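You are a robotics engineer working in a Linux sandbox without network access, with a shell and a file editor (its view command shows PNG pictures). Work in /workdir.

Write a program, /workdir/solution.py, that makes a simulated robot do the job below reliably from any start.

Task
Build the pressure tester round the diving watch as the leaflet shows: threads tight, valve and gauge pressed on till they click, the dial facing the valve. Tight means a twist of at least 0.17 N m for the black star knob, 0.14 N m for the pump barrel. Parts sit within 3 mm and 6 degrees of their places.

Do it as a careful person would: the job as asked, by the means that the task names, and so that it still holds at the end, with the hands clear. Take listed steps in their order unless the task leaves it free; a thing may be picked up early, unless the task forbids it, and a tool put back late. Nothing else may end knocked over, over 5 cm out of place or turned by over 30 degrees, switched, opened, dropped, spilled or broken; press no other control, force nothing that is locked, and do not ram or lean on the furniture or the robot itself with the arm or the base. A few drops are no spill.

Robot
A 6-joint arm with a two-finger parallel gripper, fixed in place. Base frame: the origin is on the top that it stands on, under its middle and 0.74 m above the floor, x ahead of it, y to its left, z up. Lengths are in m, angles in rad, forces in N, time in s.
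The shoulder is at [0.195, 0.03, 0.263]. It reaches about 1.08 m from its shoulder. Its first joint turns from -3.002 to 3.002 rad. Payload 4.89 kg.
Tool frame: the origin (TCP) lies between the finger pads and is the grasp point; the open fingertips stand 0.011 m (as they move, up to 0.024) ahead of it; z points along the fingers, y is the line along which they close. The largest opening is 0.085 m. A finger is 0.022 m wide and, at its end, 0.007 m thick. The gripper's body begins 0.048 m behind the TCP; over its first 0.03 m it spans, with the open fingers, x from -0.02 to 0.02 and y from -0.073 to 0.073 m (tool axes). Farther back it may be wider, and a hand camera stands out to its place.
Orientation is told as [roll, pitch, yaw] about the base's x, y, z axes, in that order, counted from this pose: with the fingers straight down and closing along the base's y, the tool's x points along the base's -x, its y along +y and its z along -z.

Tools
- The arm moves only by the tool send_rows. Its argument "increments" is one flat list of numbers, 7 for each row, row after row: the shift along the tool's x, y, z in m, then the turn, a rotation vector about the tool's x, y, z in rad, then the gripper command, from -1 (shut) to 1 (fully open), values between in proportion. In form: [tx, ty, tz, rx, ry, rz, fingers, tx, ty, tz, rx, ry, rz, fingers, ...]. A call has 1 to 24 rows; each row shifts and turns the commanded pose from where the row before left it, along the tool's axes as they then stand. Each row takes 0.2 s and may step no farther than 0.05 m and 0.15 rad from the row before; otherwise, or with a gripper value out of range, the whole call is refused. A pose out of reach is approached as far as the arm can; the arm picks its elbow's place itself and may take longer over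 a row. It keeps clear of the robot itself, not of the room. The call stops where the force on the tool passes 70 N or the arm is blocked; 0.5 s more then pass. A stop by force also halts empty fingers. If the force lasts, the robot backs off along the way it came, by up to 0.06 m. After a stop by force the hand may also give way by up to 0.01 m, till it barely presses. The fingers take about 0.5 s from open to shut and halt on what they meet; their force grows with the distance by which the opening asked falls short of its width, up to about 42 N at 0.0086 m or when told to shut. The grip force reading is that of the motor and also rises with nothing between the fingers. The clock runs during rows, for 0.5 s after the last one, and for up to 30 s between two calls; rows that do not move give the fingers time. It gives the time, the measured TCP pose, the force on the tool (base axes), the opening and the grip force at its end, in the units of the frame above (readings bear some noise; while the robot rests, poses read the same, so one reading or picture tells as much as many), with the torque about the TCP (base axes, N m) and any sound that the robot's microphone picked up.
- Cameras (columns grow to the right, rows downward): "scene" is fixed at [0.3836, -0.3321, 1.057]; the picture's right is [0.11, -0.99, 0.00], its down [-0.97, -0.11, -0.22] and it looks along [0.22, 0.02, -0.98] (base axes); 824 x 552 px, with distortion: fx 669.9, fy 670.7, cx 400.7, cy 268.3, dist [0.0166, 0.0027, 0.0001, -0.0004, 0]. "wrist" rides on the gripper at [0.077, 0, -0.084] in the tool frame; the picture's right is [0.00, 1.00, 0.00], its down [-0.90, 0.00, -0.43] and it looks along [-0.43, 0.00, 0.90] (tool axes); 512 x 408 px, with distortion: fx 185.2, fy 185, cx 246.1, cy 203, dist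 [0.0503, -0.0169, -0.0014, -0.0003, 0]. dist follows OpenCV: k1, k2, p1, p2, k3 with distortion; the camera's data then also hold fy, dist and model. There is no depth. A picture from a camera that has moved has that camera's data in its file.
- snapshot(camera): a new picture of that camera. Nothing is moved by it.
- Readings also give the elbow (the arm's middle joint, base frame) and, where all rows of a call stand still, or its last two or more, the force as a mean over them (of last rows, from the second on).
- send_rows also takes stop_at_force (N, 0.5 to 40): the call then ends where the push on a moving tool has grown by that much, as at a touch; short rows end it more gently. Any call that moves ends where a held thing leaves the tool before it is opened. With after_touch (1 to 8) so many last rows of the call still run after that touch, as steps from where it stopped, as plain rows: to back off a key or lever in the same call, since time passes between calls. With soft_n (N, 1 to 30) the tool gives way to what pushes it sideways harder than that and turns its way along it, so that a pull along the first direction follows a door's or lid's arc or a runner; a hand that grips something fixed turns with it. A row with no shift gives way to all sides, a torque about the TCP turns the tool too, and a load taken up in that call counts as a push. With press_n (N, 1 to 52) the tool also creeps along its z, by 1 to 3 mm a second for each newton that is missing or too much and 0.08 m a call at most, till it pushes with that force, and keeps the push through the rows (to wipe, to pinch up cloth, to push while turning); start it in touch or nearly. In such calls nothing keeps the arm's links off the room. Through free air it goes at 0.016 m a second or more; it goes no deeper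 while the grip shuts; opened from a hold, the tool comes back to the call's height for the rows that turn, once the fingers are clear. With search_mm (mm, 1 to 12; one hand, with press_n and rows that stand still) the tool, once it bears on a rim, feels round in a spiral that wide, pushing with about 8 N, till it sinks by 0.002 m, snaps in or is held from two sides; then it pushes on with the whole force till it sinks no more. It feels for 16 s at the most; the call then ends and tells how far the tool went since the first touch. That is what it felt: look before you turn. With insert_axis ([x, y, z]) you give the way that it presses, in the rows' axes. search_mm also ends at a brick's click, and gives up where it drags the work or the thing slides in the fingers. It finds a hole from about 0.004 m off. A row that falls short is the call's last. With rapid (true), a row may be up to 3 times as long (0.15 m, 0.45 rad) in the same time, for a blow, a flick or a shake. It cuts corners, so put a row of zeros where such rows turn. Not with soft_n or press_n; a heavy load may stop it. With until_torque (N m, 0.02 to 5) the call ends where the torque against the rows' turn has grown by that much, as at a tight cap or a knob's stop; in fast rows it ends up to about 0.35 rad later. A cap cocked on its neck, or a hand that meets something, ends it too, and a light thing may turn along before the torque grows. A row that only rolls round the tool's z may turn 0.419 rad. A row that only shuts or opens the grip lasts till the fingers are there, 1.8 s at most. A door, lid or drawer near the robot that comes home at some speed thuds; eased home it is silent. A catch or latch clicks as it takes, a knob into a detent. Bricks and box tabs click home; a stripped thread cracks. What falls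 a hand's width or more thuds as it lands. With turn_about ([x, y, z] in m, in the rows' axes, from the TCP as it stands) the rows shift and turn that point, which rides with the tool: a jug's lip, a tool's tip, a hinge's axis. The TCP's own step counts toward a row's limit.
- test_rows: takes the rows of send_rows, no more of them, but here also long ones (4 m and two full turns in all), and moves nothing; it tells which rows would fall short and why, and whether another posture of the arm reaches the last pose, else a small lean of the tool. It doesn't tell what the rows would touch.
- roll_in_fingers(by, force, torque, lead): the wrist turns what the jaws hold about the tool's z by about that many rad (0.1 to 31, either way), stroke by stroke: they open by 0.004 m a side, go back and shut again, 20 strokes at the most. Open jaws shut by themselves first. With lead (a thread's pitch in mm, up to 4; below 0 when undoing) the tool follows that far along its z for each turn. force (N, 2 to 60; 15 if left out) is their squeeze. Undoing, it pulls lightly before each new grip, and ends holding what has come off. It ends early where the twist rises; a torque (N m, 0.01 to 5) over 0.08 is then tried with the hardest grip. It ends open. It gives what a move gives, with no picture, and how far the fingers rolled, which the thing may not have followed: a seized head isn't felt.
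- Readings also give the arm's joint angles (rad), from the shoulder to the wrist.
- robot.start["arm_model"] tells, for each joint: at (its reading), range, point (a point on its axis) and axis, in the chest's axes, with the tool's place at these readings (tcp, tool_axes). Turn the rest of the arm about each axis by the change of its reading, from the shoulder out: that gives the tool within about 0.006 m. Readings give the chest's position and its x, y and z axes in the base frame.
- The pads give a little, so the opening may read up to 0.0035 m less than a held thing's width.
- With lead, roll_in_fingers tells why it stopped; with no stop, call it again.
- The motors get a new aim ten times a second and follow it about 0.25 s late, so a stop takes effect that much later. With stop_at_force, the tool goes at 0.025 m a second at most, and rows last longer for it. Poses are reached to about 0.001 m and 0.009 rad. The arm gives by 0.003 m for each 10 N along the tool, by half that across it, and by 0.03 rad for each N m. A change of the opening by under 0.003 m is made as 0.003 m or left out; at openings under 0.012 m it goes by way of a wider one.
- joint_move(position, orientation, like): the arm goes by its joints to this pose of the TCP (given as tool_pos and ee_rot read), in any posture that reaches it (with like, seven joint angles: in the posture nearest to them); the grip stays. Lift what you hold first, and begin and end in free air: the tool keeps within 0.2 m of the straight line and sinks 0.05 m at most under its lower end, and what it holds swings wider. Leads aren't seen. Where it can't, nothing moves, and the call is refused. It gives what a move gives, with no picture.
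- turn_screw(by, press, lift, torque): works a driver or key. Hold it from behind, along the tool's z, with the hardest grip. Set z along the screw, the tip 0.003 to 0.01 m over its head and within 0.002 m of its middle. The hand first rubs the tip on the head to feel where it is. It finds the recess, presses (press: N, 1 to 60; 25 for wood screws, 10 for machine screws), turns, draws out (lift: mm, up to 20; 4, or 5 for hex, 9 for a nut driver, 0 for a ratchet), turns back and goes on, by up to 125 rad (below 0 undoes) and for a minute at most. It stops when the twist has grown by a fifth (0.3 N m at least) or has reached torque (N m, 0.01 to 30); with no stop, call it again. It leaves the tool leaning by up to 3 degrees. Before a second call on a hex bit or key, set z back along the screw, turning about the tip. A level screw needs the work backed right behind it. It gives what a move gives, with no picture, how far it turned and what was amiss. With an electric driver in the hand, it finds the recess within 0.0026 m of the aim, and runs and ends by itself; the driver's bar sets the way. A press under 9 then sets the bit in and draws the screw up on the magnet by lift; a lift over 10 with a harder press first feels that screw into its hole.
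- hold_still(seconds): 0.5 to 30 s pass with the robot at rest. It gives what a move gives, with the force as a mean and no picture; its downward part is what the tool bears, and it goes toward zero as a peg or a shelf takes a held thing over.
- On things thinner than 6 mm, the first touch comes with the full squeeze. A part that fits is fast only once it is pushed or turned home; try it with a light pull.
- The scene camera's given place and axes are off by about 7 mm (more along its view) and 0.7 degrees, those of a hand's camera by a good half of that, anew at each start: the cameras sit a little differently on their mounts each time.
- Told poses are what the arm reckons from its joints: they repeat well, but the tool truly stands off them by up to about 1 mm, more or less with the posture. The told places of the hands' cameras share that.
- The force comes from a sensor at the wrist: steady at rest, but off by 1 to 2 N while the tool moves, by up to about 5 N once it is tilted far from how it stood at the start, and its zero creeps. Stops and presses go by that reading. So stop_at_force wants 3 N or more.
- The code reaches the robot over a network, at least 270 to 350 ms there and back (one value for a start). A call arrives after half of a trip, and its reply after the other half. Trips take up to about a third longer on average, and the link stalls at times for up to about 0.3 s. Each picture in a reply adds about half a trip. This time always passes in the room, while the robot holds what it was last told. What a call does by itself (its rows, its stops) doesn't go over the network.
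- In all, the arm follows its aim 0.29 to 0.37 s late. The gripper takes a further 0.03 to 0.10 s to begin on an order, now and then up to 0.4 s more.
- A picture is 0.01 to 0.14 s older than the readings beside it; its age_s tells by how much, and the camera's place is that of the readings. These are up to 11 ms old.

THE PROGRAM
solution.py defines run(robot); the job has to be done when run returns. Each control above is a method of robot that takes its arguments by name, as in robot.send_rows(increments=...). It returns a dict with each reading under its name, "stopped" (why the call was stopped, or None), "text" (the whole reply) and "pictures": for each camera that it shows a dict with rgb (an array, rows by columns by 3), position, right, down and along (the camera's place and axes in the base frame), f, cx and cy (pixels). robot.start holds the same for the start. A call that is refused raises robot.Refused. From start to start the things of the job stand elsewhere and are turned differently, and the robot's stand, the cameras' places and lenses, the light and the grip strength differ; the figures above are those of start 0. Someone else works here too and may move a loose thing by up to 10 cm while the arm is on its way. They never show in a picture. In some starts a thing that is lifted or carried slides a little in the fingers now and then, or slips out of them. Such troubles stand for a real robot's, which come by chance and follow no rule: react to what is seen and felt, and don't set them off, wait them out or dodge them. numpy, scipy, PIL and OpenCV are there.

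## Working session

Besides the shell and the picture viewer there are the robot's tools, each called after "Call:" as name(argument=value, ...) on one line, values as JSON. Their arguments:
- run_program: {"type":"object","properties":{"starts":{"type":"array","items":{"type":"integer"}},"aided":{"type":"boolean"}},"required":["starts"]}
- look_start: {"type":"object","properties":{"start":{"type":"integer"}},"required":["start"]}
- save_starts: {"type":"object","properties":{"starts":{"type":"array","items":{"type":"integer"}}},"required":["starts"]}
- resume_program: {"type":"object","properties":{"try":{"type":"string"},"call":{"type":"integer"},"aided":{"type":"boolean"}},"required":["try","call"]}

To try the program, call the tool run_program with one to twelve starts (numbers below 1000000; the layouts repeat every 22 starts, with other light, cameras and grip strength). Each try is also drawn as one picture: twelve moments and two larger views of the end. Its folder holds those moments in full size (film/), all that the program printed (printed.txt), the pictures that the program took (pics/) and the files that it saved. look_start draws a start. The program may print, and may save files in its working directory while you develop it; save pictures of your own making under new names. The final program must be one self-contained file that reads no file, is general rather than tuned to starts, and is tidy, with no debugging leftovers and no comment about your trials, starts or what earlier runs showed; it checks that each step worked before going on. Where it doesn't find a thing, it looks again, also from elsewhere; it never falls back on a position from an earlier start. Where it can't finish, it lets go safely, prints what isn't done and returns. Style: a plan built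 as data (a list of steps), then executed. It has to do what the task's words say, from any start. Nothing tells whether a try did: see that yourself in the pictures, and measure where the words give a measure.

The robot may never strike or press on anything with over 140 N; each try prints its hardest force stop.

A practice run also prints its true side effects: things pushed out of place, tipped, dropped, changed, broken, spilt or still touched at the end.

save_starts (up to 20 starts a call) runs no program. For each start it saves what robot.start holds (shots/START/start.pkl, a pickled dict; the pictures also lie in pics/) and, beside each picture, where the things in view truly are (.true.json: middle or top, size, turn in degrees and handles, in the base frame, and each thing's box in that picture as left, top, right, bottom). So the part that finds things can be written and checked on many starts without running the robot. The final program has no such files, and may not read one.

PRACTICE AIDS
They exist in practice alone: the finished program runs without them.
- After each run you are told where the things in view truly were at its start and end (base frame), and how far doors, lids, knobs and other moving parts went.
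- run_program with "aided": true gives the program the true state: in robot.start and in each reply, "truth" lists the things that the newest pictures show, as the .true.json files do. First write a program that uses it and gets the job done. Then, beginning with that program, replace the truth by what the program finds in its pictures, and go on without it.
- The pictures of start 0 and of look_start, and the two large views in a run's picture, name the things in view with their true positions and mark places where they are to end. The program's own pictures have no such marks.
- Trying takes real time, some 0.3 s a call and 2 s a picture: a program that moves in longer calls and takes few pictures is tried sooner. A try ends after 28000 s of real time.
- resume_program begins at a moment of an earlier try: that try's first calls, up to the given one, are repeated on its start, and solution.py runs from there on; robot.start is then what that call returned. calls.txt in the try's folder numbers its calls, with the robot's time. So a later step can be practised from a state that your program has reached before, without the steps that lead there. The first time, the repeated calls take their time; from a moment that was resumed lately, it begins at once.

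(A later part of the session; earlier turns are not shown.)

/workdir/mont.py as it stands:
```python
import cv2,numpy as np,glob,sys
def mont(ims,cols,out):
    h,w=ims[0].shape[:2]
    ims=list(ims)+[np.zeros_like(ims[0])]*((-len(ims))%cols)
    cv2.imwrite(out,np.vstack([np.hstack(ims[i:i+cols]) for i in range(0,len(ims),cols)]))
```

```bash
cd /workdir && cat src/70_job.py; cat exp/devhook.py exp/e4.py; cat lq lg
```

```text
# ---------------------------------------------------------------- the job

ATTEMPTS = 5
SPINS = turn(Z, round_about(24))


@dataclass
class Step:
    """One step of the leaflet. Its place is the part's seat on its host; the other lengths are heights over that seat."""
    text: str
    action: str
    kind: Kind
    host: Kind
    place: tuple
    entry: float = 0
    stops_at: float = 0
    effort: float = 0

    @property
    def seat(self):
        return shift(np.array(self.place) * MM)


class Job:
    """Carries out steps. Each of them checks its result, and raises Trouble if that is not as it should be."""

    def __init__(self, robot):
        self.arm = Arm(robot)
        self.bench = Bench(robot, self.arm)
        self.hand = Hand(self.arm, self.bench)
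        self.placed = {}

    def carry_out(self, step):
        for attempt in range(ATTEMPTS):
            try:
                if attempt:
                    self.recover(trouble, attempt)
                return getattr(self, step.action)(step)
            except Trouble as caught:
                trouble = caught
                print(f"{step.text}: {trouble}")
        raise trouble

    def recover(self, trouble, attempt):
        """Gets back to a state from which the step can begin anew."""
        hand, bench = self.hand, self.bench
        if isinstance(trouble, Lost) and bench.held:
            hand.forget()
        hand.back_off()
        if isinstance(trouble, Moved):
            bench.find_base(0.1)
        elif bench.held and attempt % 2 == 0:
            hand.put_aside()

    def get_bearings(self, _):
        self.bench.get_bearings()

    def host_of(self, step):
        return self.bench.base if step.host is base else next(thing for thing in self.bench.built() if thing.kind is step.host)

    def seat_on_base(self, step):
        return step.seat if step.host is base else self.host_of(step).seat @ step.seat

    def part_for(self, step):
        """The part that the step has begun with, or else the nearest one of its kind."""
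        key = (step.kind, step.place)
        if key not in self.placed:
            spare = [thing for thing in self.bench.parts if thing.kind is step.kind and thing not in self.placed.values()]
            self.placed[key] = min(spare, key=lambda thing: 9 if thing.pose is None else norm(thing.centre - self.bench.base.centre))
        return self.placed[key]

    def insert(self, step, is_screwed=False):
        """Fetches the part and lowers it onto its seat till it stops. Returns the tool's pose for that seat."""
        arm, hand, thing, host = self.arm, self.hand, self.part_for(step), self.host_of(step)
        short = shift(Z * step.stops_at * MM)
        if thing is not self.bench.held:
            thing.seat = None
            hand.fetch(thing, self.seat_on_base(step) @ short @ (SPINS[:1] if step.kind.folds == 1 else SPINS), is_screwed)
            self.spin = turn(Z, heading(inverse(host.pose) @ hand.move.goal)) if step.kind.folds != 1 else np.eye(4)
        tool = hand.bring(host, step.seat @ self.spin, step.entry * MM)
        arm.line(shift(-Z * 0.003) @ tool, MM if step.entry < 30 else 0.002, stop_at_force=TOUCH)
        if step.kind is not ring and self.height_over(tool) > max(step.stops_at + 2, step.entry - 2.5) * MM:
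            arm.wait(3, press_n=10, search_mm=3, insert_axis=(-arm.pose[2, :3]).tolist())
            arm.line(shift(Z * (-0.003 - self.height_over(tool))) @ arm.pose, 0.002, stop_at_force=3)
            if self.height_over(tool) > max(step.stops_at + 2, step.entry - 2.5) * MM:
                raise Trouble(f"the {step.kind.name} does not go in")
        return tool

    def height_over(self, tool):
        return self.arm.pose[2, 3] - tool[2, 3]

    def inspect(self, step):
        """Looks at a part that has been let go. Returns how far it is aside, above and askew of its seat."""
        bench, thing = self.bench, self.part_for(step)
        kind, home = laid_ring if step.kind is ring else step.kind, bench.base.pose @ self.seat_on_base(step)
        views = bench.look_at(centre(kind, home), 3, 0.03, thing)
        bench.calibrate(views, bench.base.pose)
        home = bench.base.pose @ self.seat_on_base(step)
        poses = [home, thing.pose, shift(Z * 0.003) @ home]
        self.quality, thing.pose = best_of(refine(views, kind, pose, bench.solids(thing)) for pose in poses)
        local = inverse(home) @ thing.pose
        askew = norm(to_step(local)[3:]) if kind.folds == 1 else angle_between(local[:3, 2], Z)
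        offset = centre(kind, local) - kind.solid.middle
        return norm(offset[:2]), offset[2], askew

    def accept(self, step):
        """Counts the part as built in, if it sits on its seat."""
        thing = self.part_for(step)
        aside, above, askew = self.inspect(step)
        if self.quality < 0.25 or aside > 0.0027 or abs(above) > 0.0025 or askew > 5 * DEG:
            raise Trouble(f"the {step.kind.name} does not sit right")
        self.bench.build_in(thing, thing.pose)

    def press_from_above(self, thing, poses, opening, force):
        arm = self.arm
        pose = self.hand.poise(poses @ shift(-Z * fingertip(opening)), opening, thing)
        arm.line(shift(Z * 0.004) @ pose, stop_at_force=TOUCH)
        arm.line(shift(-Z * 0.012) @ pose, MM, stop_at_force=TOUCH)
        arm.wait(6, press_n=force)
        self.hand.back_off()

    # ------------------------------------------------------------ the actions

    def lay_ring(self, step):
        """Lets the ring go just over the boss, and presses it down round that where it hangs."""
        bench, thing = self.bench, self.part_for(step)
        self.insert(step)
        self.hand.let_go()
        for _ in range(3):
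            aside, above, askew = self.inspect(step)
            if self.quality < 0.25 or aside > 0.004:
                break
            if above < 0.0015 and askew < 3 * DEG:
                break
            poses = bench.base.pose @ step.seat @ turn(Z, round_about(6) + 30 * DEG) @ shift(Z * 0.01) @ DOWN
            slopes = np.abs(poses[:, :3, 1] @ thing.pose[:3, 2])
            self.press_from_above(thing, poses[slopes > 0.95 * slopes.max()], 0.053, 14)
        if self.quality < 0.25 or aside > 0.004 or above > 0.006:
            raise Trouble("the ring does not lie round the boss")
        bench.build_in(thing, bench.base.pose @ step.seat)

    def set_on(self, step):
        tool = self.insert(step)
        if step.effort:
            self.arm.push(step.effort)
        if self.height_over(tool) > 0.004:
            raise Trouble(f"the {step.kind.name} does not go home")
        self.hand.let_go()
        if step.kind is cylinder:
            self.inspect(step)
            return self.bench.build_in(self.part_for(step), self.bench.base.pose @ step.seat)
        self.accept(step)

    def press_on(self, step):
        """Pushes the part on, harder and harder, till it clicks: first as it is held, then with the fingertips."""
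        arm, thing, clicks = self.arm, self.part_for(step), self.arm.clicks
        tool = self.insert(step)
        for force in (12, 20, 28, 36, 44, 50):
            if arm.clicks == clicks:
                arm.push(force)
        self.hand.let_go()
        for force in (40, 52):
            if arm.clicks == clicks:
                self.inspect(step)
                top = step.kind.solid.bounds()[1][:, 2].max()
                self.press_from_above(thing, shift(spot(thing.pose, Z * top)) @ SPINS @ DOWN, 0, force)
        self.accept(step)
        if arm.clicks == clicks:
            print("no click")

    def screw_on(self, step):
        """Sets the part on its thread and runs it down till it is nearly home."""
        hand, bench, thing = self.hand, self.bench, self.part_for(step)
        if thing.seat is None:
            tool = self.insert(step, is_screwed=True)
            self.on_part = hand.move.on_part
            hand.forget().pose = shift(Z * self.height_over(tool)) @ tool @ hand.in_hand
            screwing = Screwing(hand, thing, self.on_part)
            screwing.start()
        else:
            screwing = self.take_hold(thing)
        screwing.run_down(step.seat, 0.0008)
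        bench.build_in(thing, thing.pose)
        hand.back_off()

    def take_hold(self, thing):
        """Brings the open fingers round a part that is on its thread."""
        grip = min((grip for grip in grips_of(thing.kind) if grip.is_square), key=lambda grip: grip.cost + abs(grip.pose[2, 3]))
        pose = self.hand.poise(thing.pose @ SPINS @ grip.pose, grip.width + PLAY, thing)
        self.bench.sight(self.bench.base, self.bench.snapshot())
        screwing = Screwing(self.hand, thing, grip.pose)
        if self.arm.line(screwing.squared(), stop_at_force=TOUCH):
            raise Trouble(f"the fingers met something on their way to the {thing.kind.name}")
        return screwing

    def tighten(self, step):
        thing = self.part_for(step)
        screwing = self.take_hold(thing)
        screwing.tighten(step.effort)
        height = screwing.measure(step.seat)
        self.bench.build_in(thing, thing.pose)
        self.hand.back_off()
        if abs(height) > 0.003:
            raise Trouble(f"the {step.kind.name} is tight short of its seat")

    def check_lid(self, step):
        self.accept(step)

    def stand_clear(self):
        """Puts down what is still held, and lifts the hand away."""
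        if self.bench.held:
            self.hand.put_aside()
        self.hand.back_off()
        self.arm.open_wide(self.bench.world())
        self.arm.line(shift(Z * max(0.01, min(0.08, 0.33 - self.arm.pose[2, 3]))) @ self.arm.pose, CARRY)


KNOB_PLACES = [(ROD_CIRCLE * np.cos(angle), ROD_CIRCLE * np.sin(angle), 122) for angle in ROD_ANGLES]
PLAN = [
    Step("find the tester and its parts", "get_bearings", base, base, (0, 0, 0)),
    Step("lay the black ring round the boss", "lay_ring", ring, base, (0, 0, PLATE_TOP), entry=16, stops_at=14),
    Step("set the stand into the boss", "set_on", stand, base, (0, 0, 24.5), entry=9),
    Step("lay the watch on the stand", "set_on", watch, base, (0, 0, 60.3), entry=3),
    Step("set the cylinder on the black ring", "set_on", cylinder, base, (0, 0, 27), entry=6, effort=12),
    Step("set the lip seal into the cylinder", "set_on", lip_seal, base, (0, 0, 101.2), entry=6),
    Step("lower the lid over the rods", "set_on", lid, base, (0, 0, 113), entry=20, effort=12),
    *[Step(f"run knob {number} down its rod", "screw_on", knob, base, place, entry=11, stops_at=5)
      for number, place in enumerate(KNOB_PLACES, 1)],
    *[Step(f"tighten knob {number}", "tighten", knob, base, KNOB_PLACES[number - 1], effort=torque)
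      for number, torque in ((3, 0.2), (2, 0.25), (1, 0.25), (3, 0.25), (2, 0.24))],
    Step("check that the lid is level", "check_lid", lid, base, (0, 0, 113)),
    Step("press the valve on", "press_on", valve, lid, (0, VALVE_Y, 12), entry=7.5, stops_at=3),
    Step("press the gauge on, its dial facing the valve", "press_on", gauge, lid, (0, 0, 25), entry=9, stops_at=3),
    Step("screw the pump barrel onto its stud", "screw_on", barrel, base, (STUD_X, 0, 25.4), entry=8, stops_at=5),
    Step("tighten the pump barrel", "tighten", barrel, base, (STUD_X, 0, 25.4), effort=0.21),
    Step("slide the plunger into the barrel", "set_on", plunger, barrel, (0, 0, 24), entry=68, effort=15),
]


def run(robot):
    job, left = Job(robot), list(PLAN)
    try:
        while left:
            job.carry_out(left[0])
            left.pop(0)
    except Trouble:
        print("Not done:", "; ".join(step.text for step in left))
    try:
        job.stand_clear()
    except Trouble as trouble:
        print("The hand could not be lifted clear:", trouble)
import os, pickle, time, sys, io
np.set_printoptions(precision=2, suppress=True, linewidth=220)
LOG = open('log.txt', 'w')
START = int(os.getcwd().split('start')[-1]) if 'start' in os.getcwd() else -1
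def log(*a): print(*a, file=LOG, flush=True)
_print = print
def print(*a, **k):
    _print(*a, **k)
    if 'file' not in k: _print('PRINT', *a, file=LOG, flush=True)
def mm(v): return np.round(np.array(v) / MM, 1)
def st(p):
    s = to_step(p); return f'{mm(s[:3])} {np.round(s[3:] / DEG, 1)}'
def short(kind): return kind.name.split()[-1]

class Spy:
    """logs every call"""
    def __init__(self, robot):
        self._r, self.start, self.Refused, self.n, self.truth, self.shots, self.job = robot, robot.start, robot.Refused, 0, {}, [], None
        self.see(robot.start); self.last = {a: b for a, b in robot.start.items() if a not in ('pictures', 'text')}
    def see(self, r):
        T = r.get('truth') or []
        for name in {t['name'] for t in T}:
            x = [t for t in T if t['name'] == name]
            held = self.job and self.job.bench.held and self.job.bench.held.kind.name == name
            if name in self.truth and name != 'black star knob' and len(x) == 1 and name in KINDS and not held:
                d = norm(np.subtract(x[0]['centre'], self.truth[name][0]['centre']))
                if d > 0.006: log('  SHIFTED', name, round(d / MM), 'tilt', self.truth[name][0]['tilt'], '->', x[0]['tilt'], 'z', x[0]['centre'][2])
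            old = [o for o in self.truth.get(name, []) if name == 'black star knob' and len(x) < 3 and all(norm(np.subtract(o['centre'], t['centre'])) > 0.01 for t in x)]
            self.truth[name] = (x + old)[:3]
    def __getattr__(self, name):
        f = getattr(self._r, name)
        def call(**k):
            r = f(**k); self.n += 1; self.see(r)
            o = {a: b for a, b in k.items() if a not in ('increments', 'insert_axis')}
            rows = len(k.get('increments', [])) // 7
            if name == 'snapshot':
                self.shots.append(dict(n=self.n, cam=k['camera'], pic={a: b for a, b in r['pictures'][k['camera']].items() if a != 'rgb'}, truth=r.get('truth'), opening=self.last['opening']))
                log(self.n, 'snap', len(self.shots) - 1)
            elif name != 'test_rows':
                self.last = {a: b for a, b in r.items() if a not in ('pictures', 'text')}
                known = ('text','pictures','clock','tool_pos','ee_rot','wrist_force','torque','opening','gripper_force','joint angles','elbow','chest position','chest axes','truth','stopped','mean force',"joints allow a turn about the tool's z of")
                log(self.n, name[:4], rows, o or '', f"t{r['clock']:.0f}", mm(r['tool_pos']), 'F', np.array(r['wrist_force']), 'T', r['torque'], 'o', mm(r['opening']), r['gripper_force'], (r['stopped'] or '')[:45], {a: b for a, b in r.items() if a not in known and not a.startswith('stopped')} or '')
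            return r
        return call

KINDS = {k.name: k for k in (ring, stand, watch, cylinder, lip_seal, lid, knob, valve, gauge, barrel, plunger, base, leaflet, seal_board, pump_board, knob_board, gear_board)}
class Saver(pickle.Pickler):
    def persistent_id(self, o):
        if isinstance(o, type) and globals().get(o.__name__) is o: return ('cls', o.__name__)
        if isinstance(o, Kind): return ('kind', o.name)
        if isinstance(o, Spy): return ('robot',)
        if isinstance(o, Hold): return next(('hold', k.name, h.index(o)) for k, h in HOLDS.items() if o in h)
def load_job(path, robot):
    class Loader(pickle.Unpickler):
        def persistent_load(self, p):
            return globals()[p[1]] if p[0] == 'cls' else KINDS[p[1]] if p[0] == 'kind' else robot if p[0] == 'robot' else HOLDS[KINDS[p[1]]][p[2]]
    return Loader(open(path, 'rb')).load()
def save_job(job, number):
    job.arm.reply = {a: b for a, b in job.arm.reply.items() if a != 'pictures'}
    Saver(open(f'job_{number}.pkl', 'wb')).dump((job.arm.robot.n, job))
    pickle.dump(job.arm.robot.shots, open('shots.pkl', 'wb'))

def nearest_truth(robot, thing):
    return min(robot.truth.get(thing.kind.name, [None]), key=lambda t: t and norm(thing.centre - t['centre']))
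def err(robot, thing):
    t = thing.pose is not None and nearest_truth(robot, thing)
    return f"err {mm(thing.centre - t['centre'])} tilt {angle_between(thing.pose[:3, 2], Z) / DEG:.1f} true {t['tilt']}" if t else ''
def traced(cls, name, after):
    f = getattr(cls, name)
    def g(self, *a, **k):
        log('>', name); r = f(self, *a, **k); after(self, r, *a); return r
    setattr(cls, name, g)
def _surveyed(s, r, *a):
    o = ''
    for p in s.loose():
        t = p.pose is not None and nearest_truth(s.robot, p)
        o += f" {short(p.kind)}:" + ('MISSING' if p.pose is None else f"{getattr(p, 'quality', 0) * 100:.0f}" + (f"/{norm(p.centre - t['centre']) / MM:.0f}" if t else ''))
    log('SURVEY leaflet', round(s.leaflet_quality, 2), 'boards', [round(float(b.quality), 2) for b in s.boards], 'mount', st(s.camera.error), o)
traced(Bench, 'survey', _surveyed)
traced(Bench, 'locate', lambda s, r, t: log('located', short(t.kind), round(t.quality, 2), mm(t.centre), err(s.robot, t)))
traced(Hand, 'look', lambda s, r: log('in hand', st(s.in_hand @ s.move.on_part), np.round(s.quality, 2)))
traced(Hand, 'reach_for', lambda s, r, g, *a: log('reached', round(s.last_look, 2), st(inverse(g) @ s.arm.pose)))
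traced(Bench, 'sight', lambda s, r, h, v: log('host seen', round(s.sight_quality, 2), st(inverse(h.pose) @ r), mm(s.base.pose[:2, 3]), round(heading(s.base.pose) / DEG, 1)))
traced(Job, 'insert', lambda s, r, *a: log('inserted', mm(s.height_over(r)), s.arm.load))
traced(Arm, 'push', lambda s, r, f: log('pushed', f, mm(s.pose[:3, 3]), s.load, s.clicks))
traced(Job, 'inspect', lambda s, r, p: log('inspected', round(s.quality, 2), mm(r[:2]), round(r[2] / DEG, 1), err(s.arm.robot, s.part_for(p))))
traced(Screwing, 'measure', lambda s, r, *a: log('height', mm(r), round(s.quality, 2), err(s.arm.robot, s.thing)))
traced(Screwing, 'stroke', lambda s, r, *a: log('stroke', round(r[0], 1), r[1]))
traced(Screwing, 'tighten', lambda s, r, *a: log('tightened'))
_plan = plan_move
def plan_move(kind, pose, goals, world, grips):
    t = time.process_time(); m = _plan(kind, pose, goals, world, grips)
    log('plan', round(time.process_time() - t, 1), m and f"lean {m.grip.lean / DEG:.0f} hold {HOLDS[kind].index(m.grip.hold)} at {mm(m.grip.pose[:3, 3])} cost {m.grip.cost:.2f} open {mm(m.opening)} {mm(m.release)} tilts {[round(angle_between((p @ m.on_part)[:3, 2], -Z) / DEG) for p in (pose, m.goal)]}")
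    return m

RESUME, choose = None, lambda plan: plan
def run(robot):
    robot = Spy(robot); plan, first = choose(list(PLAN)), 0
    if RESUME:
        first = RESUME[1]; robot.n, job = load_job(f'/workdir/runs/{RESUME[0]}/job_{first}.pkl', robot); job.arm.note(robot.start)
    else:
        job = Job(robot)
    robot.job = job
    try:
        for number, step in list(enumerate(plan))[first:]:
            save_job(job, number); log('=====', number, step.text, 'call', robot.n, 't', robot.last['clock'])
            job.carry_out(step)
        log('===== END', robot.last['clock'])
    except Exception:
        import traceback; log(traceback.format_exc()[-1500:])
    finally:
        save_job(job, 99)
    job.stand_clear()
from dataclasses import replace
def choose(plan):
    if START % 2 == 0: return plan
    return [plan[0], replace(plan[4], place=(0, 0, 22)), replace(plan[6], place=(0, 0, 102))] + plan[-5:]
#!/bin/bash
# very compact log: no moves at all
grep -vE '^[0-9]+ (snap|send)|^> |^stroke|^host seen' runs/$1/log.txt | cut -c1-${2:-200}
#!/bin/bash
# compact log: drops plain moves
grep -vE '^[0-9]+ snap|^> |^[0-9]+ send [0-9]+  t.* o [0-9.]+ [0-9.]+  $' runs/$1/log.txt | cut -c1-${2:-200}
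```

```bash
cd /workdir && cat exp/dev.py; ls exp runs; ./lq 018_start14 160 | tail -90
```

```text
import sys; sys.path.insert(0,'/workdir')
from lib import *
import pickle,time,glob
from mont import mont
np.set_printoptions(precision=3,suppress=True,linewidth=200)
def load(path):
    d=pickle.load(open(path,'rb')); cam=Camera(); sc=Camera()
    for l in d['log']:
        l['view']=View(l['pic'],cam,l['pose'],l['opening']) if l['cam']=='wrist' else View(l['pic'],sc)
    d['cam']=cam; d['scene']=sc; d['T']={t['name']:t for t in d['start']['truth']}
    return d
def base_truth(d):
    t=d['T']['tester base']; return shift(np.array(t['centre'])*[1,1,0])@turn(Z,t['yaw']*DEG)@shift([-0.0303,0.0024,0])
def bgr(view): return np.clip(view.image[...,::-1]*(165/WHITE_LEVEL),0,255).astype(np.uint8)
def overlay(view,items,centre=None,half=None,size=400,reach=2):
    if centre is None:
        s,p=items[0]; lo,hi=s.at(p).bounds(); centre=(lo.min(0)+hi.max(0))/2; half=half or norm(hi.max(0)-lo.min(0))*0.6
    c,dep=view.project(centre); k=size/(2*half*view.focal/dep)
    M=np.array([[k,0,size/2-k*c[0]],[0,k,size/2-k*c[1]]])
    im=cv2.warpAffine(bgr(view),M,(size,size),flags=cv2.INTER_CUBIC)
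    for s,p in items:
        m=match_edges(view,s,p,reach)
        if m is None: continue
        px=view.project(apply(p,m.points))[0]*k+M[:,2]
        for q,w,o in zip(px,m.weights,m.offsets):
            cv2.circle(im,(int(round(q[0]*8)),int(round(q[1]*8))),8,(0,255,0) if w>0.1 and abs(o)<0.7 else (255,0,255),-1,cv2.LINE_AA,3)
    return im

def calibrated(s,run='009'):
    import os
    d=load(f'runs/{run}_start{s}/data.pkl'); f=f'runs/{run}_start{s}/cal.pkl'
    if os.path.exists(f): d['cam'].error,d['scene'].error,d['base']=pickle.load(open(f,'rb'))
    else:
        V=[l['view'] for l in d['log'] if l['cam']=='wrist']; K=spread_of((5,5,0.3),(0.05,0.05,2))
        B=fit(V[:6],BASE,base_truth(d),(10,8,6,4,3),known=K,camera=d['cam']); d['base']=fit(V,BASE,B,(3,2,2),known=K,camera=d['cam'])
        pickle.dump((d['cam'].error,d['scene'].error,d['base']),open(f,'wb'))
    d['V']=[l['view'] for l in d['log'] if l['cam']=='wrist']
    return d
SOL={'black seal ring':RING,'watch stand':STAND,'diving watch':WATCH,'clear cylinder':CYLINDER,'orange lip seal':LIP_SEAL,'chamber lid':LID,'pump plunger':PLUNGER,'black star knob':KNOB,'pressure gauge':GAUGE,'red bleed valve':VALVE,'pump barrel':BARREL}
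def middle(s):
    p=s.skin(0.002); return (p.min(0)+p.max(0))/2

KINDS = {k.name: k for k in (ring, stand, watch, cylinder, lip_seal, lid, knob, valve, gauge, barrel, plunger, base, leaflet, seal_board, pump_board, knob_board, gear_board)}
def mm(v): return np.round(np.array(v) / MM, 1)
def st(p):
    s = to_step(p); return f'{mm(s[:3])} {np.round(s[3:] / DEG, 1)}'
def state(run,tag):
    d=pickle.load(open(glob.glob(f'runs/{run}*')[0]+f'/state_{tag}.pkl','rb'))
    bench = Bench.__new__(Bench); bench.camera = Camera()
    bench.camera.error, bench.camera.mat, bench.fixtures = d['error'], d['mat'], Solid(*d['fixtures'])
    bench.leaflet=d.get('leaflet'); bench.things = [Thing(KINDS[n], p, s) for n, p, s in d['things']]; bench.base = next(t for t in bench.things if t.kind is base)
    return bench
def shots(run,bench):
    S=pickle.load(open(glob.glob(f'runs/{run}*')[0]+'/shots.pkl','rb')); V=[]
    for s in S:
        v=View(s['pic'],bench.camera,opening=s['last']['opening']); v.tool=v.told@inverse(CAMERA_MOUNT); v.n=s['n']; v.truth=s['reply'].get('truth'); V.append(v)
    return V
def get(bench,kind): return next(t for t in bench.things if t.kind is kind)

import lib, os
class Spy:
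    pass
def job_of(run, number):
    class Loader(pickle.Unpickler):
        def persistent_load(self, p):
            return getattr(lib, p[1]) if p[0] == 'cls' else KINDS[p[1]] if p[0] == 'kind' else None if p[0] == 'robot' else HOLDS[KINDS[p[1]]][p[2]]
    return Loader(open(f'runs/{run}/job_{number}.pkl', 'rb')).load()[1]
def views(run, camera, first=0, last=None):
    S = pickle.load(open(f'runs/{run}/shots.pkl', 'rb'))
    files = sorted((f for f in glob.glob(f'runs/{run}/pics/*.png') if not os.path.basename(f).startswith('000_')), key=lambda f: int(os.path.basename(f).split('_')[0]))
    import json
    k0 = next(k for k, f in enumerate(files) if norm(np.subtract(json.load(open(f[:-3] + 'json'))['position'], S[0]['pic']['position'])) < 3e-4)
    files = files[k0:]
    V = []
    for i, (s, f) in list(enumerate(zip(S, files)))[first:last]:
        if s['cam'] != 'wrist': continue
        v = View(dict(s['pic'], rgb=cv2.imread(f)[..., ::-1]), camera, opening=s['opening']); v.tool = v.told @ inverse(CAMERA_MOUNT); v.n = s['n']; v.i = i; v.truth = s['truth']; V.append(v)
    return V
def truths(V):
    TT = {}
    for v in V:
        for n in KINDS:
            x = [t for t in v.truth or [] if t['name'] == n]
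            if x and len(x) >= len(TT.get(n, [])): TT[n] = x
    return TT
exp:
bundle.py
cases.py
collect.py
colours.pkl
cyl.pkl
dev.py
devhook.py
devhook_v1.py
e1.py
e2.py
e3.py
e4.py
fixed.pkl
head.py
kin.py
plane.py
reach.py
reach2.py
reach3.py
rect.py
show.py
t1.py
t10.py
t11.py
t12.py
t13.py
t14.py
t15.py
t16.py
t17.py
t2.py
t20.py
t21.py
t22.py
t23.py
t24.py
t25.py
t26.py
t27.py
t28.py
t3.py
t30.py
t31.py
t32.py
t33.py
t34.py
t35.py
t36.py
t4.py
t5.py
t6.py
t7.py
t8.py
t9.py

runs:
003_start12
004_start12
005_start12
005_start20
005_start4
006_start12
007_start36
008_start1
008_start10
008_start12
008_start34
008_start5
008_start56
009_start0
009_start1
009_start10
009_start2
009_start3
009_start4
009_start5
009_start6
009_start7
009_start8
009_start9
010_start16
011_start16
012_start12
013_start12
014_start12
014_start16
015_start12
016_start12
017_start11
017_start14
017_start17
018_start11
018_start14
018_start17
018_start3
plan 1.4 lean 0 hold 0 at [ 0.   0.  34.6] cost 0.00 open 40.0 40.0 tilts [8, 0]
reached 0.64 [-0.1  0.2 -0.4] [-0.3  0.  -0.1]
in hand [-0.   0.1  0. ] [-0.1 -0.   0.1] [0.6  0.63]
in hand [-0.2  0.1  2.1] [-0.3 -0.4  2.4] [0.47 0.66]
in hand [-0.1  0.1  2.1] [-0.3 -0.4  2.4] [0.65 0.65]
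inserted 3.5 [-0.1 -1.1 -0.2]
pushed 12 [ 238.8 -449.1  151. ] [-0.8 -2.5  1.6] 0
inspected 0.7 [0.9 1.4] 1.3 err [-1.1  0.1  0.4] tilt 1.3 true 1
===== 7 run knob 1 down its rod call 531 t 1105.7
located knob 0.68 [ 448.  -509.     9.8] err [-1.   1.   1.8] tilt 0.9 true 0
plan 0.0 lean 0 hold 0 at [ 0.   0.  27.8] cost 0.00 open 40.5 40.5 tilts [1, 0]
reached 0.69 [-0.2 -0.1  0.4] [-0.1  0.2  0.1]
in hand [-0.4  0.1  0.4] [ 0.1 -1.5 -0.2] [0.65 0.72]
in hand [-0.4  0.1  0.4] [ 0.1 -1.5 -0.2] [0.58 0.6 ]
in hand [-0.4  0.1  0.5] [ 0.1 -1.5 -0.2] [0.51 0.52]
inserted 6.4 [-0.1 -0.5  0.5]
height 5.7 0.54 err [-1.4  0.2  1.4] tilt 0.0 true 0
height 2.6 0.57 err [-1.5  0.4  1.3] tilt 0.0 true 0
height 1.3 0.56 err [-1.5  0.4  2. ] tilt 0.0 true 0
height 1.2 0.51 err [-1.4  0.4  1.9] tilt 0.0 true 0
===== 8 run knob 2 down its rod call 605 t 1267.1
located knob 0.75 [ 454.1 -440.3    9.6] err [-0.9  0.7  1.6] tilt 0.7 true 0
plan 0.0 lean 0 hold 0 at [ 0.   0.  27.8] cost 0.00 open 40.5 40.5 tilts [1, 0]
reached 0.67 [0.6 0.3 0.2] [ 0.  -0.2 -0.2]
in hand [-1.4  0.   0.8] [-0.1 -1.5  0.1] [0.51 0.75]
in hand [-1.4  0.   0.8] [-0.1 -1.5  0.1] [0.76 0.78]
in hand [-1.4  0.1  0.8] [-0.1 -1.5  0.1] [0.61 0.61]
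inserted 6.6 [-0.3 -0.9  0.7]
height 6.0 0.55 err [-1.   1.   1.7] tilt 0.0 true 0
height 2.9 0.51 err [-1.1  1.1  1.6] tilt 0.0 true 0
height 0.9 0.52 err [-1.3  0.5  1.6] tilt 0.0 true 0
===== 9 run knob 3 down its rod call 679 t 1427.8
located knob 0.73 [  78.3 -644.6    9.8] err [-0.7  0.4  1.8] tilt 2.8 true 0
plan 0.0 lean 0 hold 0 at [ 0.   0.  27.8] cost 0.00 open 40.5 40.5 tilts [3, 0]
reached 0.72 [ 0.   0.1 -0.3] [ 0.1 -0.1 -0. ]
in hand [0. 0. 0.] [-0.  0. -0.] [0.56 0.6 ]
in hand [-0.2  0.1  1. ] [-0.  -1.  -0.1] [0.63 0.67]
in hand [-0.2  0.   1. ] [-0.  -1.1 -0.1] [0.58 0.59]
inserted 6.5 [-1.7  0.6  0.6]
height 5.8 0.45 err [-1.   0.6  1.5] tilt 0.0 true 0
height 2.4 0.49 err [-0.1  0.8  1.1] tilt 0.0 true 0
height 0.8 0.47 err [-0.5  0.8  0.5] tilt 0.0 true 0
===== 10 tighten knob 3 call 744 t 1566.2
PRINT tighten knob 3: the black star knob does not get tight
  SHIFTED chamber lid 26 tilt 0 -> 13 z 0.156
  SHIFTED clear cylinder 33 tilt 0 -> 13 z 0.097
  SHIFTED watch stand 35 tilt 0 -> 13 z 0.074
  SHIFTED black seal ring 38 tilt 0 -> 13 z 0.055
  SHIFTED orange lip seal 29 tilt 0 -> 13 z 0.136
  SHIFTED tester base 37 tilt 0 -> 13 z 0.102
  SHIFTED chamber lid 40 tilt 13 -> 0 z 0.13
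  SHIFTED clear cylinder 34 tilt 13 -> 0 z 0.067
  SHIFTED watch stand 32 tilt 13 -> 0 z 0.044
  SHIFTED black seal ring 31 tilt 13 -> 0 z 0.025
  SHIFTED orange lip seal 38 tilt 13 -> 0 z 0.107
  SHIFTED tester base 38 tilt 13 -> 0 z 0.067
PRINT tighten knob 3: the tester is not where it was
  SHIFTED diving watch 30 tilt 0 -> 0 z 0.067
PRINT tighten knob 3: the black star knob does not get tight
  SHIFTED chamber lid 26 tilt 0 -> 13 z 0.156
  SHIFTED clear cylinder 32 tilt 0 -> 13 z 0.096
  SHIFTED watch stand 36 tilt 0 -> 13 z 0.073
  SHIFTED black seal ring 39 tilt 0 -> 13 z 0.055
  SHIFTED orange lip seal 29 tilt 0 -> 13 z 0.135
  SHIFTED tester base 37 tilt 0 -> 13 z 0.101
  SHIFTED chamber lid 38 tilt 13 -> 3 z 0.133
  SHIFTED clear cylinder 31 tilt 13 -> 3 z 0.07
  SHIFTED watch stand 30 tilt 13 -> 3 z 0.046
  SHIFTED black seal ring 29 tilt 13 -> 3 z 0.027
  SHIFTED orange lip seal 35 tilt 13 -> 3 z 0.11
  SHIFTED tester base 35 tilt 13 -> 3 z 0.071
PRINT tighten knob 3: the tester is not where it was
  SHIFTED diving watch 32 tilt 0 -> 3 z 0.069
PRINT tighten knob 3: the tester's base was not found
Traceback (most recent call last):
  File "solution.py", line 2267, in run
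    job.carry_out(step)
    ~~~~~~~~~~~~~^^^^^^
  File "solution.py", line 1949, in carry_out
    raise trouble
  File "solution.py", line 1944, in carry_out
    self.recover(trouble, attempt)
    ~~~~~~~~~~~~^^^^^^^^^^^^^^^^^^
  File "solution.py", line 1958, in recover
    bench.find_base(0.1)
    ~~~~~~~~~~~~~~~^^^^^
  File "solution.py", line 1469, in find_base
    raise Trouble("the tester's base was not found")
<run_path>.Trouble: the tester's base was not found
```

View /workdir/start0/pics/000_scene.png

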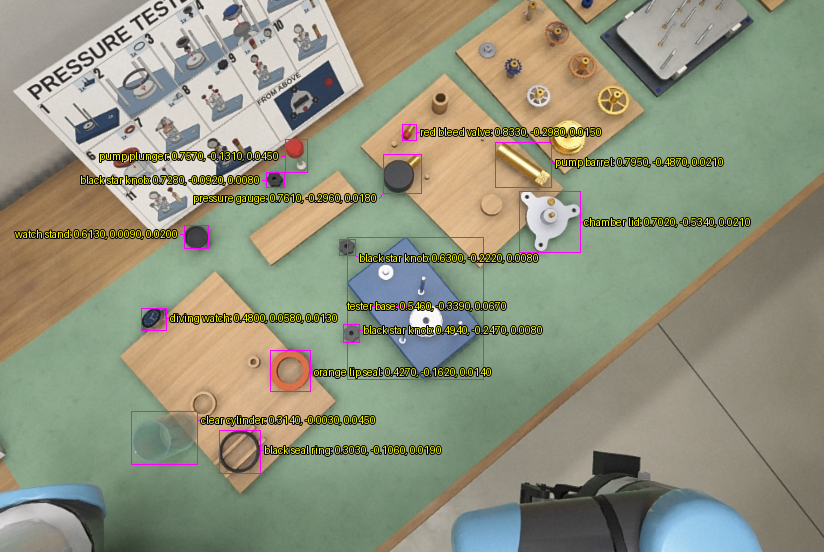

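```bash
cd /workdir && awk '/===== 7 /,/===== 8 /' runs/018_start14/log.txt | grep -vE '^[0-9]+ snap|^> ' | cut -c1-210 | tail -62
```

```text
557 send 1 {'stop_at_force': 10} t1156 [ 286.9 -450.   163.6] F [0.6 0.4 0.4] T [-0.08, 0.11, 0.0] o 24.8 39.9  
558 send 2  t1158 [ 285.5 -449.7  162.5] F [0.3 0.7 0. ] T [-0.12, 0.06, 0.0] o 24.8 40.2  
559 send 2  t1159 [ 286.2 -450.8  162.3] F [0.7 0.4 0. ] T [-0.07, 0.11, 0.0] o 24.8 40.9  
560 send 2  t1160 [ 286.7 -449.6  163.2] F [ 0.6  0.6 -0.1] T [-0.11, 0.1, -0.01] o 24.8 40.6  
561 send 17 {'stop_at_force': 5} t1163 [ 286.1 -449.6  156.3] F [0.5 0.1 0.4] T [-0.13, 0.1, 0.01] o 24.8 39.7 stopped in row 9: the force on the tool chang 
inserted 6.4 [-0.1 -0.5  0.5]
562 send 24 {'until_torque': 0.12} t1169 [ 286.4 -449.1  155.5] F [-4.2  4.8 -0.5] T [0.15, -0.03, 0.01] o 24.8 39.7  
563 send 1 {'until_torque': 0.12} t1170 [ 286.3 -449.1  155.5] F [-4.   4.5 -0.3] T [0.06, -0.02, 0.02] o 24.8 40.1  
564 send 1  t1172 [ 285.9 -449.1  155.5] F [ 0.8  0.9 -0.2] T [-0.15, 0.14, -0.01] o 31.7 0.0  
host seen 0.48 [ 0.   0.  -0.2] [-0.  -0.3 -0. ] [ 238.6 -448.8] -90.0
height 5.7 0.54 err [-1.4  0.2  1.4] tilt 0.0 true 0
566 send 2  t1174 [ 286.1 -450.3  156.4] F [1.1 1.1 0. ] T [-0.17, 0.17, -0.01] o 31.7 0.1  
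567 send 15  t1179 [ 286.3 -450.7  156.1] F [0.7 1.  0.1] T [-0.15, 0.11, -0.02] o 31.7 0.1  
568 send 2  t1180 [ 285.4 -448.5  155.6] F [ 0.7  0.7 -0.2] T [-0.12, 0.11, -0.01] o 31.7 0.1  
569 send 2  t1182 [ 285.4 -448.6  155.6] F [ 0.9  0.6 -0.2] T [-0.1, 0.13, -0.01] o 31.7 0.1  
570 send 2  t1183 [ 284.9 -449.6  154.5] F [0.6 0.8 0.2] T [-0.13, 0.1, -0.01] o 31.7 0.1  
571 send 17 {'until_torque': 0.1} t1188 [ 285.9 -449.6  153.8] F [ 0.4  0.8 -0.4] T [-0.16, 0.11, 0.02] o 24.8 37.7  
stroke 5.8 False
572 send 2  t1190 [ 284.9 -449.1  154.7] F [ 0.7  1.1 -0.5] T [-0.17, 0.12, -0.01] o 31.7 0.1  
573 send 15  t1194 [ 284.9 -449.   155. ] F [ 0.7  0.9 -0.1] T [-0.14, 0.12, -0.02] o 31.7 0.2  
574 send 2  t1195 [ 284.9 -449.2  153.8] F [0.8 0.8 0. ] T [-0.14, 0.12, 0.0] o 31.7 0.0  
575 send 2  t1197 [ 284.9 -449.2  153.8] F [ 1.   0.9 -0.3] T [-0.14, 0.15, 0.0] o 31.7 0.1  
576 send 2  t1198 [ 286.3 -448.7  154.7] F [ 0.6  1.1 -0.2] T [-0.18, 0.12, -0.01] o 31.7 0.1  
577 send 17 {'until_torque': 0.1} t1204 [ 285.5 -448.8  154.1] F [ 0.2  0.4 -0.3] T [-0.12, 0.06, 0.01] o 24.8 46.8  
stroke 5.8 False
578 send 2  t1205 [ 285.5 -448.8  153.9] F [ 0.5  1.2 -0.3] T [-0.2, 0.09, -0.02] o 31.7 0.1  
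579 send 15  t1209 [ 285.9 -448.7  153.4] F [ 0.8  0.5 -0.1] T [-0.09, 0.13, 0.0] o 31.7 0.1  
580 send 2  t1211 [ 285.9 -448.7  153.4] F [0.9 0.7 0. ] T [-0.11, 0.14, 0.0] o 31.7 0.1  
581 send 2  t1212 [ 284.7 -449.6  153.6] F [ 0.8  1.  -0.2] T [-0.16, 0.13, -0.01] o 31.7 0.0  
582 send 2  t1214 [ 285.7 -449.5  153.6] F [ 0.8  1.  -0.2] T [-0.17, 0.14, -0.01] o 31.7 0.0  
583 send 17 {'until_torque': 0.1} t1219 [ 286.  -449.3  152.5] F [0.1 0.9 0.1] T [-0.07, 0.05, -0.01] o 24.8 38.2  
stroke 5.8 False
584 send 2  t1221 [ 284.8 -449.1  152.7] F [0.6 0.7 0.4] T [-0.13, 0.11, -0.01] o 31.7 0.1  
585 send 4  t1223 [ 284.9 -449.   152.6] F [ 0.9  0.8 -0.1] T [-0.13, 0.15, -0.01] o 31.7 0.0  
586 send 6 {'until_torque': 0.1} t1225 [ 285.6 -448.6  152.4] F [ 5.3  0.6 -0.3] T [-0.23, 0.14, 0.01] o 24.8 38.7  
stroke 1.5 False
587 send 1  t1227 [ 285.5 -448.6  152.4] F [ 0.6  0.8 -0.5] T [-0.13, 0.11, -0.02] o 31.7 0.1  
host seen 0.48 [ 0.   0.  -0.4] [-0.  -0.3 -0. ] [ 238.5 -448.7] -90.0
height 2.6 0.57 err [-1.5  0.4  1.3] tilt 0.0 true 0
589 send 2  t1229 [ 284.3 -449.2  152.2] F [ 0.9  1.  -0.2] T [-0.16, 0.14, -0.02] o 31.7 0.1  
590 send 15  t1233 [ 284.7 -449.   151.9] F [ 0.7  1.  -0.2] T [-0.17, 0.11, -0.01] o 31.7 0.2  
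591 send 2  t1235 [ 284.7 -449.   151.9] F [ 0.8  0.9 -0.1] T [-0.15, 0.13, -0.02] o 31.7 0.1  
592 send 2  t1236 [ 285.5 -449.   152.5] F [0.9 0.8 0.1] T [-0.12, 0.14, -0.01] o 31.7 0.1  
593 send 17 {'until_torque': 0.1} t1241 [ 285.6 -448.9  151.8] F [1.2 0.8 0. ] T [-0.14, 0.13, 0.01] o 24.8 47.2  
stroke 5.8 False
594 send 2  t1243 [ 285.6 -448.9  151.8] F [ 0.8  1.  -0.1] T [-0.17, 0.13, -0.01] o 31.7 0.0  
595 send 15  t1247 [ 285.3 -448.7  151.7] F [ 1.   1.  -0.1] T [-0.16, 0.17, -0.02] o 31.7 0.1  
596 send 17 {'until_torque': 0.1} t1252 [ 285.7 -448.9  151. ] F [0.9 0.9 0.2] T [-0.1, 0.14, 0.01] o 24.8 38.2  
stroke 5.7 False
597 send 1  t1254 [ 285.7 -449.   151. ] F [ 0.7  0.8 -0.1] T [-0.15, 0.12, -0.02] o 31.7 0.0  
host seen 0.48 [ 0.   0.  -0.4] [-0.1 -0.3 -0. ] [ 238.5 -448.6] -90.0
height 1.3 0.56 err [-1.5  0.4  2. ] tilt 0.0 true 0
599 send 2  t1256 [ 284.5 -448.3  151. ] F [0.6 0.3 0. ] T [-0.07, 0.11, -0.01] o 31.7 0.1  
600 send 8  t1259 [ 284.7 -448.5  150.9] F [0.8 0.7 0.1] T [-0.12, 0.13, -0.02] o 31.7 0.1  
601 send 2  t1260 [ 285.7 -448.9  151. ] F [ 0.7  0.8 -0.2] T [-0.14, 0.12, -0.02] o 31.7 0.1  
602 send 10 {'until_torque': 0.1} t1263 [ 285.8 -449.1  150.5] F [4.9 0.  0. ] T [-0.17, 0.26, 0.01] o 24.0 47.6  
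stroke 2.8 False
603 send 1  t1265 [ 284.9 -448.8  150.2] F [ 0.5  0.5 -0.3] T [-0.09, 0.09, -0.02] o 32.0 0.0  
host seen 0.48 [ 0.   0.  -0.5] [-0.2 -0.2 -0. ] [ 238.6 -448.5] -90.0
height 1.2 0.51 err [-1.4  0.4  1.9] tilt 0.0 true 0
605 send 3  t1267 [ 285.8 -449.   190.1] F [ 0.6  0.9 -0.5] T [-0.15, 0.1, -0.03] o 32.0 0.2  
===== 8 run knob 2 down its rod call 605 t 1267.1
```

```bash
cd /workdir && awk '/===== 6 /,/===== 7 /' runs/018_start17/log.txt | grep -vE '^[0-9]+ snap|^> ' | cut -c1-200 | tail -50; awk '/===== 3 /,/===== 4 /' runs/018_start17/log.txt | grep -vE '^[0-9]+ snap|^> ' | cut -c1-200 | tail -50
```

```text
===== 6 tighten the pump barrel call 416 t 894.2
417 send 1  t896 [ 557.  -217.9  161.4] F [ 0.5  0.6 -0.3] T [-0.07, 0.06, -0.02] o 32.5 0.1  
418 send 23  t901 [ 557.2 -217.8  159.3] F [0.4 0.5 0.5] T [-0.06, 0.05, -0.02] o 32.5 0.0  
419 send 3  t903 [ 557.9 -217.5  139.7] F [0.9 0.1 0.5] T [0.0, 0.13, -0.01] o 32.5 0.1  
420 send 2  t904 [ 558.  -217.3  139.8] F [ 0.5 -0.1  0.3] T [0.02, 0.08, -0.01] o 32.5 0.0  
421 send 2  t906 [ 557.6 -218.3  139.9] F [0.5 0.5 0.7] T [-0.05, 0.07, -0.01] o 32.5 0.0  
422 send 2  t908 [ 557.6 -218.4  139.9] F [ 0.4 -0.2  0.5] T [0.05, 0.06, 0.0] o 32.5 0.0  
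host seen 0.5 [0.  0.  0.4] [-0. -0. -0.] [ 488.5 -149.3] -44.9
424 send 3 {'stop_at_force': 5} t910 [ 557.3 -217.7  119.7] F [0.6 0.3 0.4] T [-0.02, 0.08, -0.02] o 32.5 0.1  
425 send 2  t912 [ 557.3 -217.7  119.7] F [ 0.4 -0.1  0.7] T [0.04, 0.05, -0.02] o 32.5 0.1  
426 send 6  t914 [ 558.7 -217.7  120.1] F [0.7 0.3 0.4] T [-0.02, 0.1, -0.01] o 32.5 0.1  
427 send 2  t915 [ 556.9 -218.8  120. ] F [0.8 0.3 0.4] T [-0.02, 0.11, -0.01] o 32.5 0.2  
428 send 2  t917 [ 557.9 -218.2  119.8] F [ 0.3  0.1 -0.3] T [0.01, 0.03, -0.01] o 32.5 0.1  
429 send 2  t918 [ 557.3 -217.3  120.1] F [0.7 0.  0.4] T [0.02, 0.1, -0.02] o 32.5 0.2  
430 send 24 {'until_torque': 0.147} t921 [ 557.7 -217.4  120. ] F [0.4 0.1 0.3] T [0.01, 0.05, -0.18] o 24.9 49.8 stopped in row 7: the torque grew by the amou 
stroke 0.3 True
431 send 1  t922 [ 557.8 -217.4  120. ] F [0.4 0.2 0.4] T [-0.04, 0.07, 0.18] o 24.9 50.6  
432 send 1  t924 [ 557.8 -217.4  120. ] F [ 0.2 -0.3  0.1] T [0.03, 0.03, 0.2] o 24.9 50.6  
433 send 1  t925 [ 557.8 -217.6  120. ] F [0.7 0.  0.3] T [-0.02, 0.11, 0.22] o 24.9 50.0  
434 send 1  t926 [ 557.8 -217.5  119.9] F [ 0.3  0.2 -0.1] T [-0.02, 0.05, -0.01] o 31.9 0.0  
tightened
435 send 1  t928 [ 557.8 -217.5  119.9] F [ 0.7 -0.1 -0.1] T [0.03, 0.1, -0.02] o 31.9 0.0  
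host seen 0.41 [0.  0.  0.6] [-0.  -0.1 -0. ] [ 488.5 -150. ] -44.9
height -0.2 0.44 err [ 1.  -1.2  0.2] tilt 0.0 true 0
437 send 4  t930 [ 557.5 -217.1  169.7] F [ 0.5  0.4 -0.2] T [-0.05, 0.06, -0.03] o 31.9 0.1  
===== 7 slide the plunger into the barrel call 437 t 930.3
167 send 3  t376 [ 452.9 -183.   136.7] F [-3.4 -1.5 19.8] T [0.27, -0.31, -0.14] o 13.6 37.9  
pushed 36 [ 453.3 -183.6  136.9] [-3.  -2.7 20.9] 0
168 send 3  t378 [ 453.2 -182.7  133.1] F [-2.2 -1.3 20.3] T [0.29, -0.33, -0.06] o 13.6 37.7  
pushed 44 [ 453.6 -183.3  133.3] [-1.8 -2.5 21.4] 0
169 send 3  t379 [ 453.3 -182.8  131.3] F [-4.9 -1.9 32.5] T [0.46, -0.4, -0.09] o 13.6 38.1  
pushed 50 [ 453.7 -183.4  131.5] [-4.5 -3.1 33.6] 0
170 send 1  t381 [ 452.6 -182.8  131.6] F [ 1.9 -0.1 10.9] T [0.14, -0.31, -0.19] o 13.6 38.4  
171 send 4  t383 [ 452.1 -181.9  138.9] F [-0.1  0.8 -1.1] T [0.0, -0.05, -0.06] o 29.6 0.2  
172 send 3  t385 [ 451.9 -181.6  179.3] F [-0.7  1.  -0.8] T [-0.03, -0.06, -0.12] o 29.6 0.0  
173 send 1  t386 [ 451.9 -181.6  179.3] F [-0.4  0.8 -0.9] T [-0.01, -0.04, -0.09] o 29.6 0.1  
174 send 1  t388 [ 451.9 -181.6  179.3] F [-0.8  0.5 -1. ] T [0.02, -0.08, -0.08] o 85.3 0.0  
175 send 15  t392 [ 464.5 -160.2  206.3] F [-0.7  0.3 -0.8] T [-0.04, -0.07, -0.02] o 85.3 0.0  
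177 send 18  t397 [ 450.5 -168.   203.5] F [-0.5 -0.1 -0.7] T [0.03, -0.1, 0.02] o 85.3 0.1  
179 send 14  t402 [ 469.5 -148.8  204.2] F [-1.1 -1.  -0.7] T [0.09, -0.17, 0.06] o 85.3 0.1  
inspected 0.72 [ 0.7 -1.1] 1.7 err [-0.  -0.6 -0.9] tilt 1.6 true 1
181 send 1  t404 [ 469.5 -148.8  204.1] F [-0.8 -1.2 -0.6] T [0.12, -0.14, 0.05] o 0.0 37.5  
182 send 14  t408 [ 467.6 -167.1  182.5] F [-0.5  0.2 -0.3] T [-0.03, -0.06, 0.0] o 0.0 38.0  
183 send 1  t410 [ 469.6 -166.4  181.6] F [-0.8  0.5 -0.1] T [-0.07, -0.11, 0.0] o 0.0 38.2  
184 send 2  t411 [ 468.3 -166.9  181.6] F [-0.3  0.2  0.1] T [-0.02, -0.02, -0.01] o 0.0 38.1  
185 send 2  t413 [ 468.4 -166.8  182.8] F [-0.5  0.1 -0.3] T [-0.01, -0.05, -0.01] o 0.0 37.7  
186 send 2  t414 [ 469.5 -166.5  181.7] F [-0.3 -0.1 -0.2] T [0.02, -0.03, 0.0] o 0.0 37.5  
187 send 2 {'stop_at_force': 5} t416 [ 468.6 -166.9  165.6] F [-0.5 -0.2  0.3] T [0.05, -0.06, 0.01] o 0.0 37.4  
188 send 16 {'stop_at_force': 5} t419 [ 468.5 -167.1  161.9] F [-0.4  0.5  0.7] T [-0.07, -0.04, 0.01] o 0.0 38.0 stopped in row 8: the force on the tool chang 
189 send 6 {'press_n': 40} t421 [ 468.7 -168.4  161.8] F [-7.9  3.8 40.1] T [0.08, 0.12, 0.01] o 0.0 40.6  
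190 send 2  t422 [ 467.7 -166.6  176.1] F [ 0.  -0.1 -1.1] T [0.01, 0.01, -0.02] o 0.0 38.0  
191 send 1  t424 [ 467.8 -166.7  176.1] F [-0.3 -0.2 -0.9] T [0.04, -0.02, -0.02] o 0.0 37.2  
192 send 1  t426 [ 467.6 -166.7  176. ] F [-0.5 -0.6 -0.6] T [0.09, -0.04, -0.01] o 85.3 0.3  
193 send 3  t427 [ 478.7 -167.3  206.5] F [-0.1  0.5 -1.1] T [-0.08, 0.01, -0.02] o 85.3 0.0  
195 send 18  t432 [ 478.6 -151.2  203.9] F [ 0.1 -0.7 -0.4] T [0.07, -0.01, -0.02] o 85.3 0.1  
197 send 14  t437 [ 485.5 -176.8  204.2] F [ 0.4  1.1 -0.2] T [-0.17, 0.1, 0.02] o 85.3 0.1  
inspected 0.71 [ 0.6 -0.8] 0.5 err [ 0.5 -0.8 -0.6] tilt 0.3 true 0
199 send 1  t440 [ 485.5 -176.7  204.1] F [ 0.3  1.3 -0.5] T [-0.18, 0.11, 0.02] o 0.0 34.5  
200 send 24  t446 [ 473.5 -169.9  184.4] F [ 0.6 -0.3  0. ] T [0.05, 0.11, 0.0] o 0.0 34.3  
201 send 6  t448 [ 469.3 -167.9  182.6] F [ 0.2 -0.7  0. ] T [0.1, 0.03, -0.02] o 0.0 34.3  
202 send 1  t450 [ 469.2 -167.   181.6] F [0.  0.1 0.3] T [0.0, 0.02, -0.02] o 0.0 34.2  
203 send 2  t451 [ 469.4 -166.9  182.8] F [0.4 0.  0.2] T [0.01, 0.08, -0.02] o 0.0 34.5  
204 send 2  t452 [ 469.5 -167.8  182. ] F [ 0.  -0.6  0. ] T [0.09, 0.02, -0.01] o 0.0 34.6  
205 send 2  t454 [ 469.1 -166.8  181.9] F [-0.3 -0.7  0.3] T [0.1, -0.02, -0.01] o 0.0 34.6  
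206 send 2 {'stop_at_force': 5} t456 [ 469.  -167.4  166.4] F [0.1 0.2 0.5] T [-0.03, 0.04, 0.0] o 0.0 34.8  
207 send 17 {'stop_at_force': 5} t458 [ 469.4 -167.6  162.2] F [ 0.3 -0.1  0.9] T [0.04, 0.05, 0.01] o 0.0 34.3 stopped in row 8: the force on the tool chang 
208 send 6 {'press_n': 52} t461 [ 469.5 -168.4  161.7] F [-9.7  5.8 51. ] T [0.2, 0.21, 0.01] o 0.0 41.2  
209 send 3  t462 [ 468.  -166.6  183.4] F [ 0.  -0.9 -0.5] T [0.13, 0.03, -0.03] o 0.0 34.6  
210 send 1  t464 [ 468.  -166.6  183.5] F [-0.1 -0.5 -0.8] T [0.07, 0.02, -0.03] o 0.0 34.5  
211 send 1  t466 [ 468.  -166.6  183.5] F [ 0.1 -0.1 -0.7] T [0.01, 0.03, -0.03] o 85.3 0.0  
212 send 3  t467 [ 478.3 -168.   206.4] F [-1.1  0.  -0.5] T [0.01, -0.14, -0.03] o 85.3 0.1  
214 send 18  t472 [ 478.2 -151.9  203.9] F [ 0.3 -0.5 -0.2] T [0.05, 0.02, -0.04] o 85.3 0.1  
216 send 14  t477 [ 485.7 -177.1  204. ] F [0.4 1.  0.1] T [-0.16, 0.11, 0.02] o 85.3 0.0  
inspected 0.71 [ 0.4 -1. ] 0.9 err [ 0.6 -0.1 -0.8] tilt 0.7 true 0
PRINT no click
===== 4 press the gauge on, its dial facing the valve call 217 t 477.0
```

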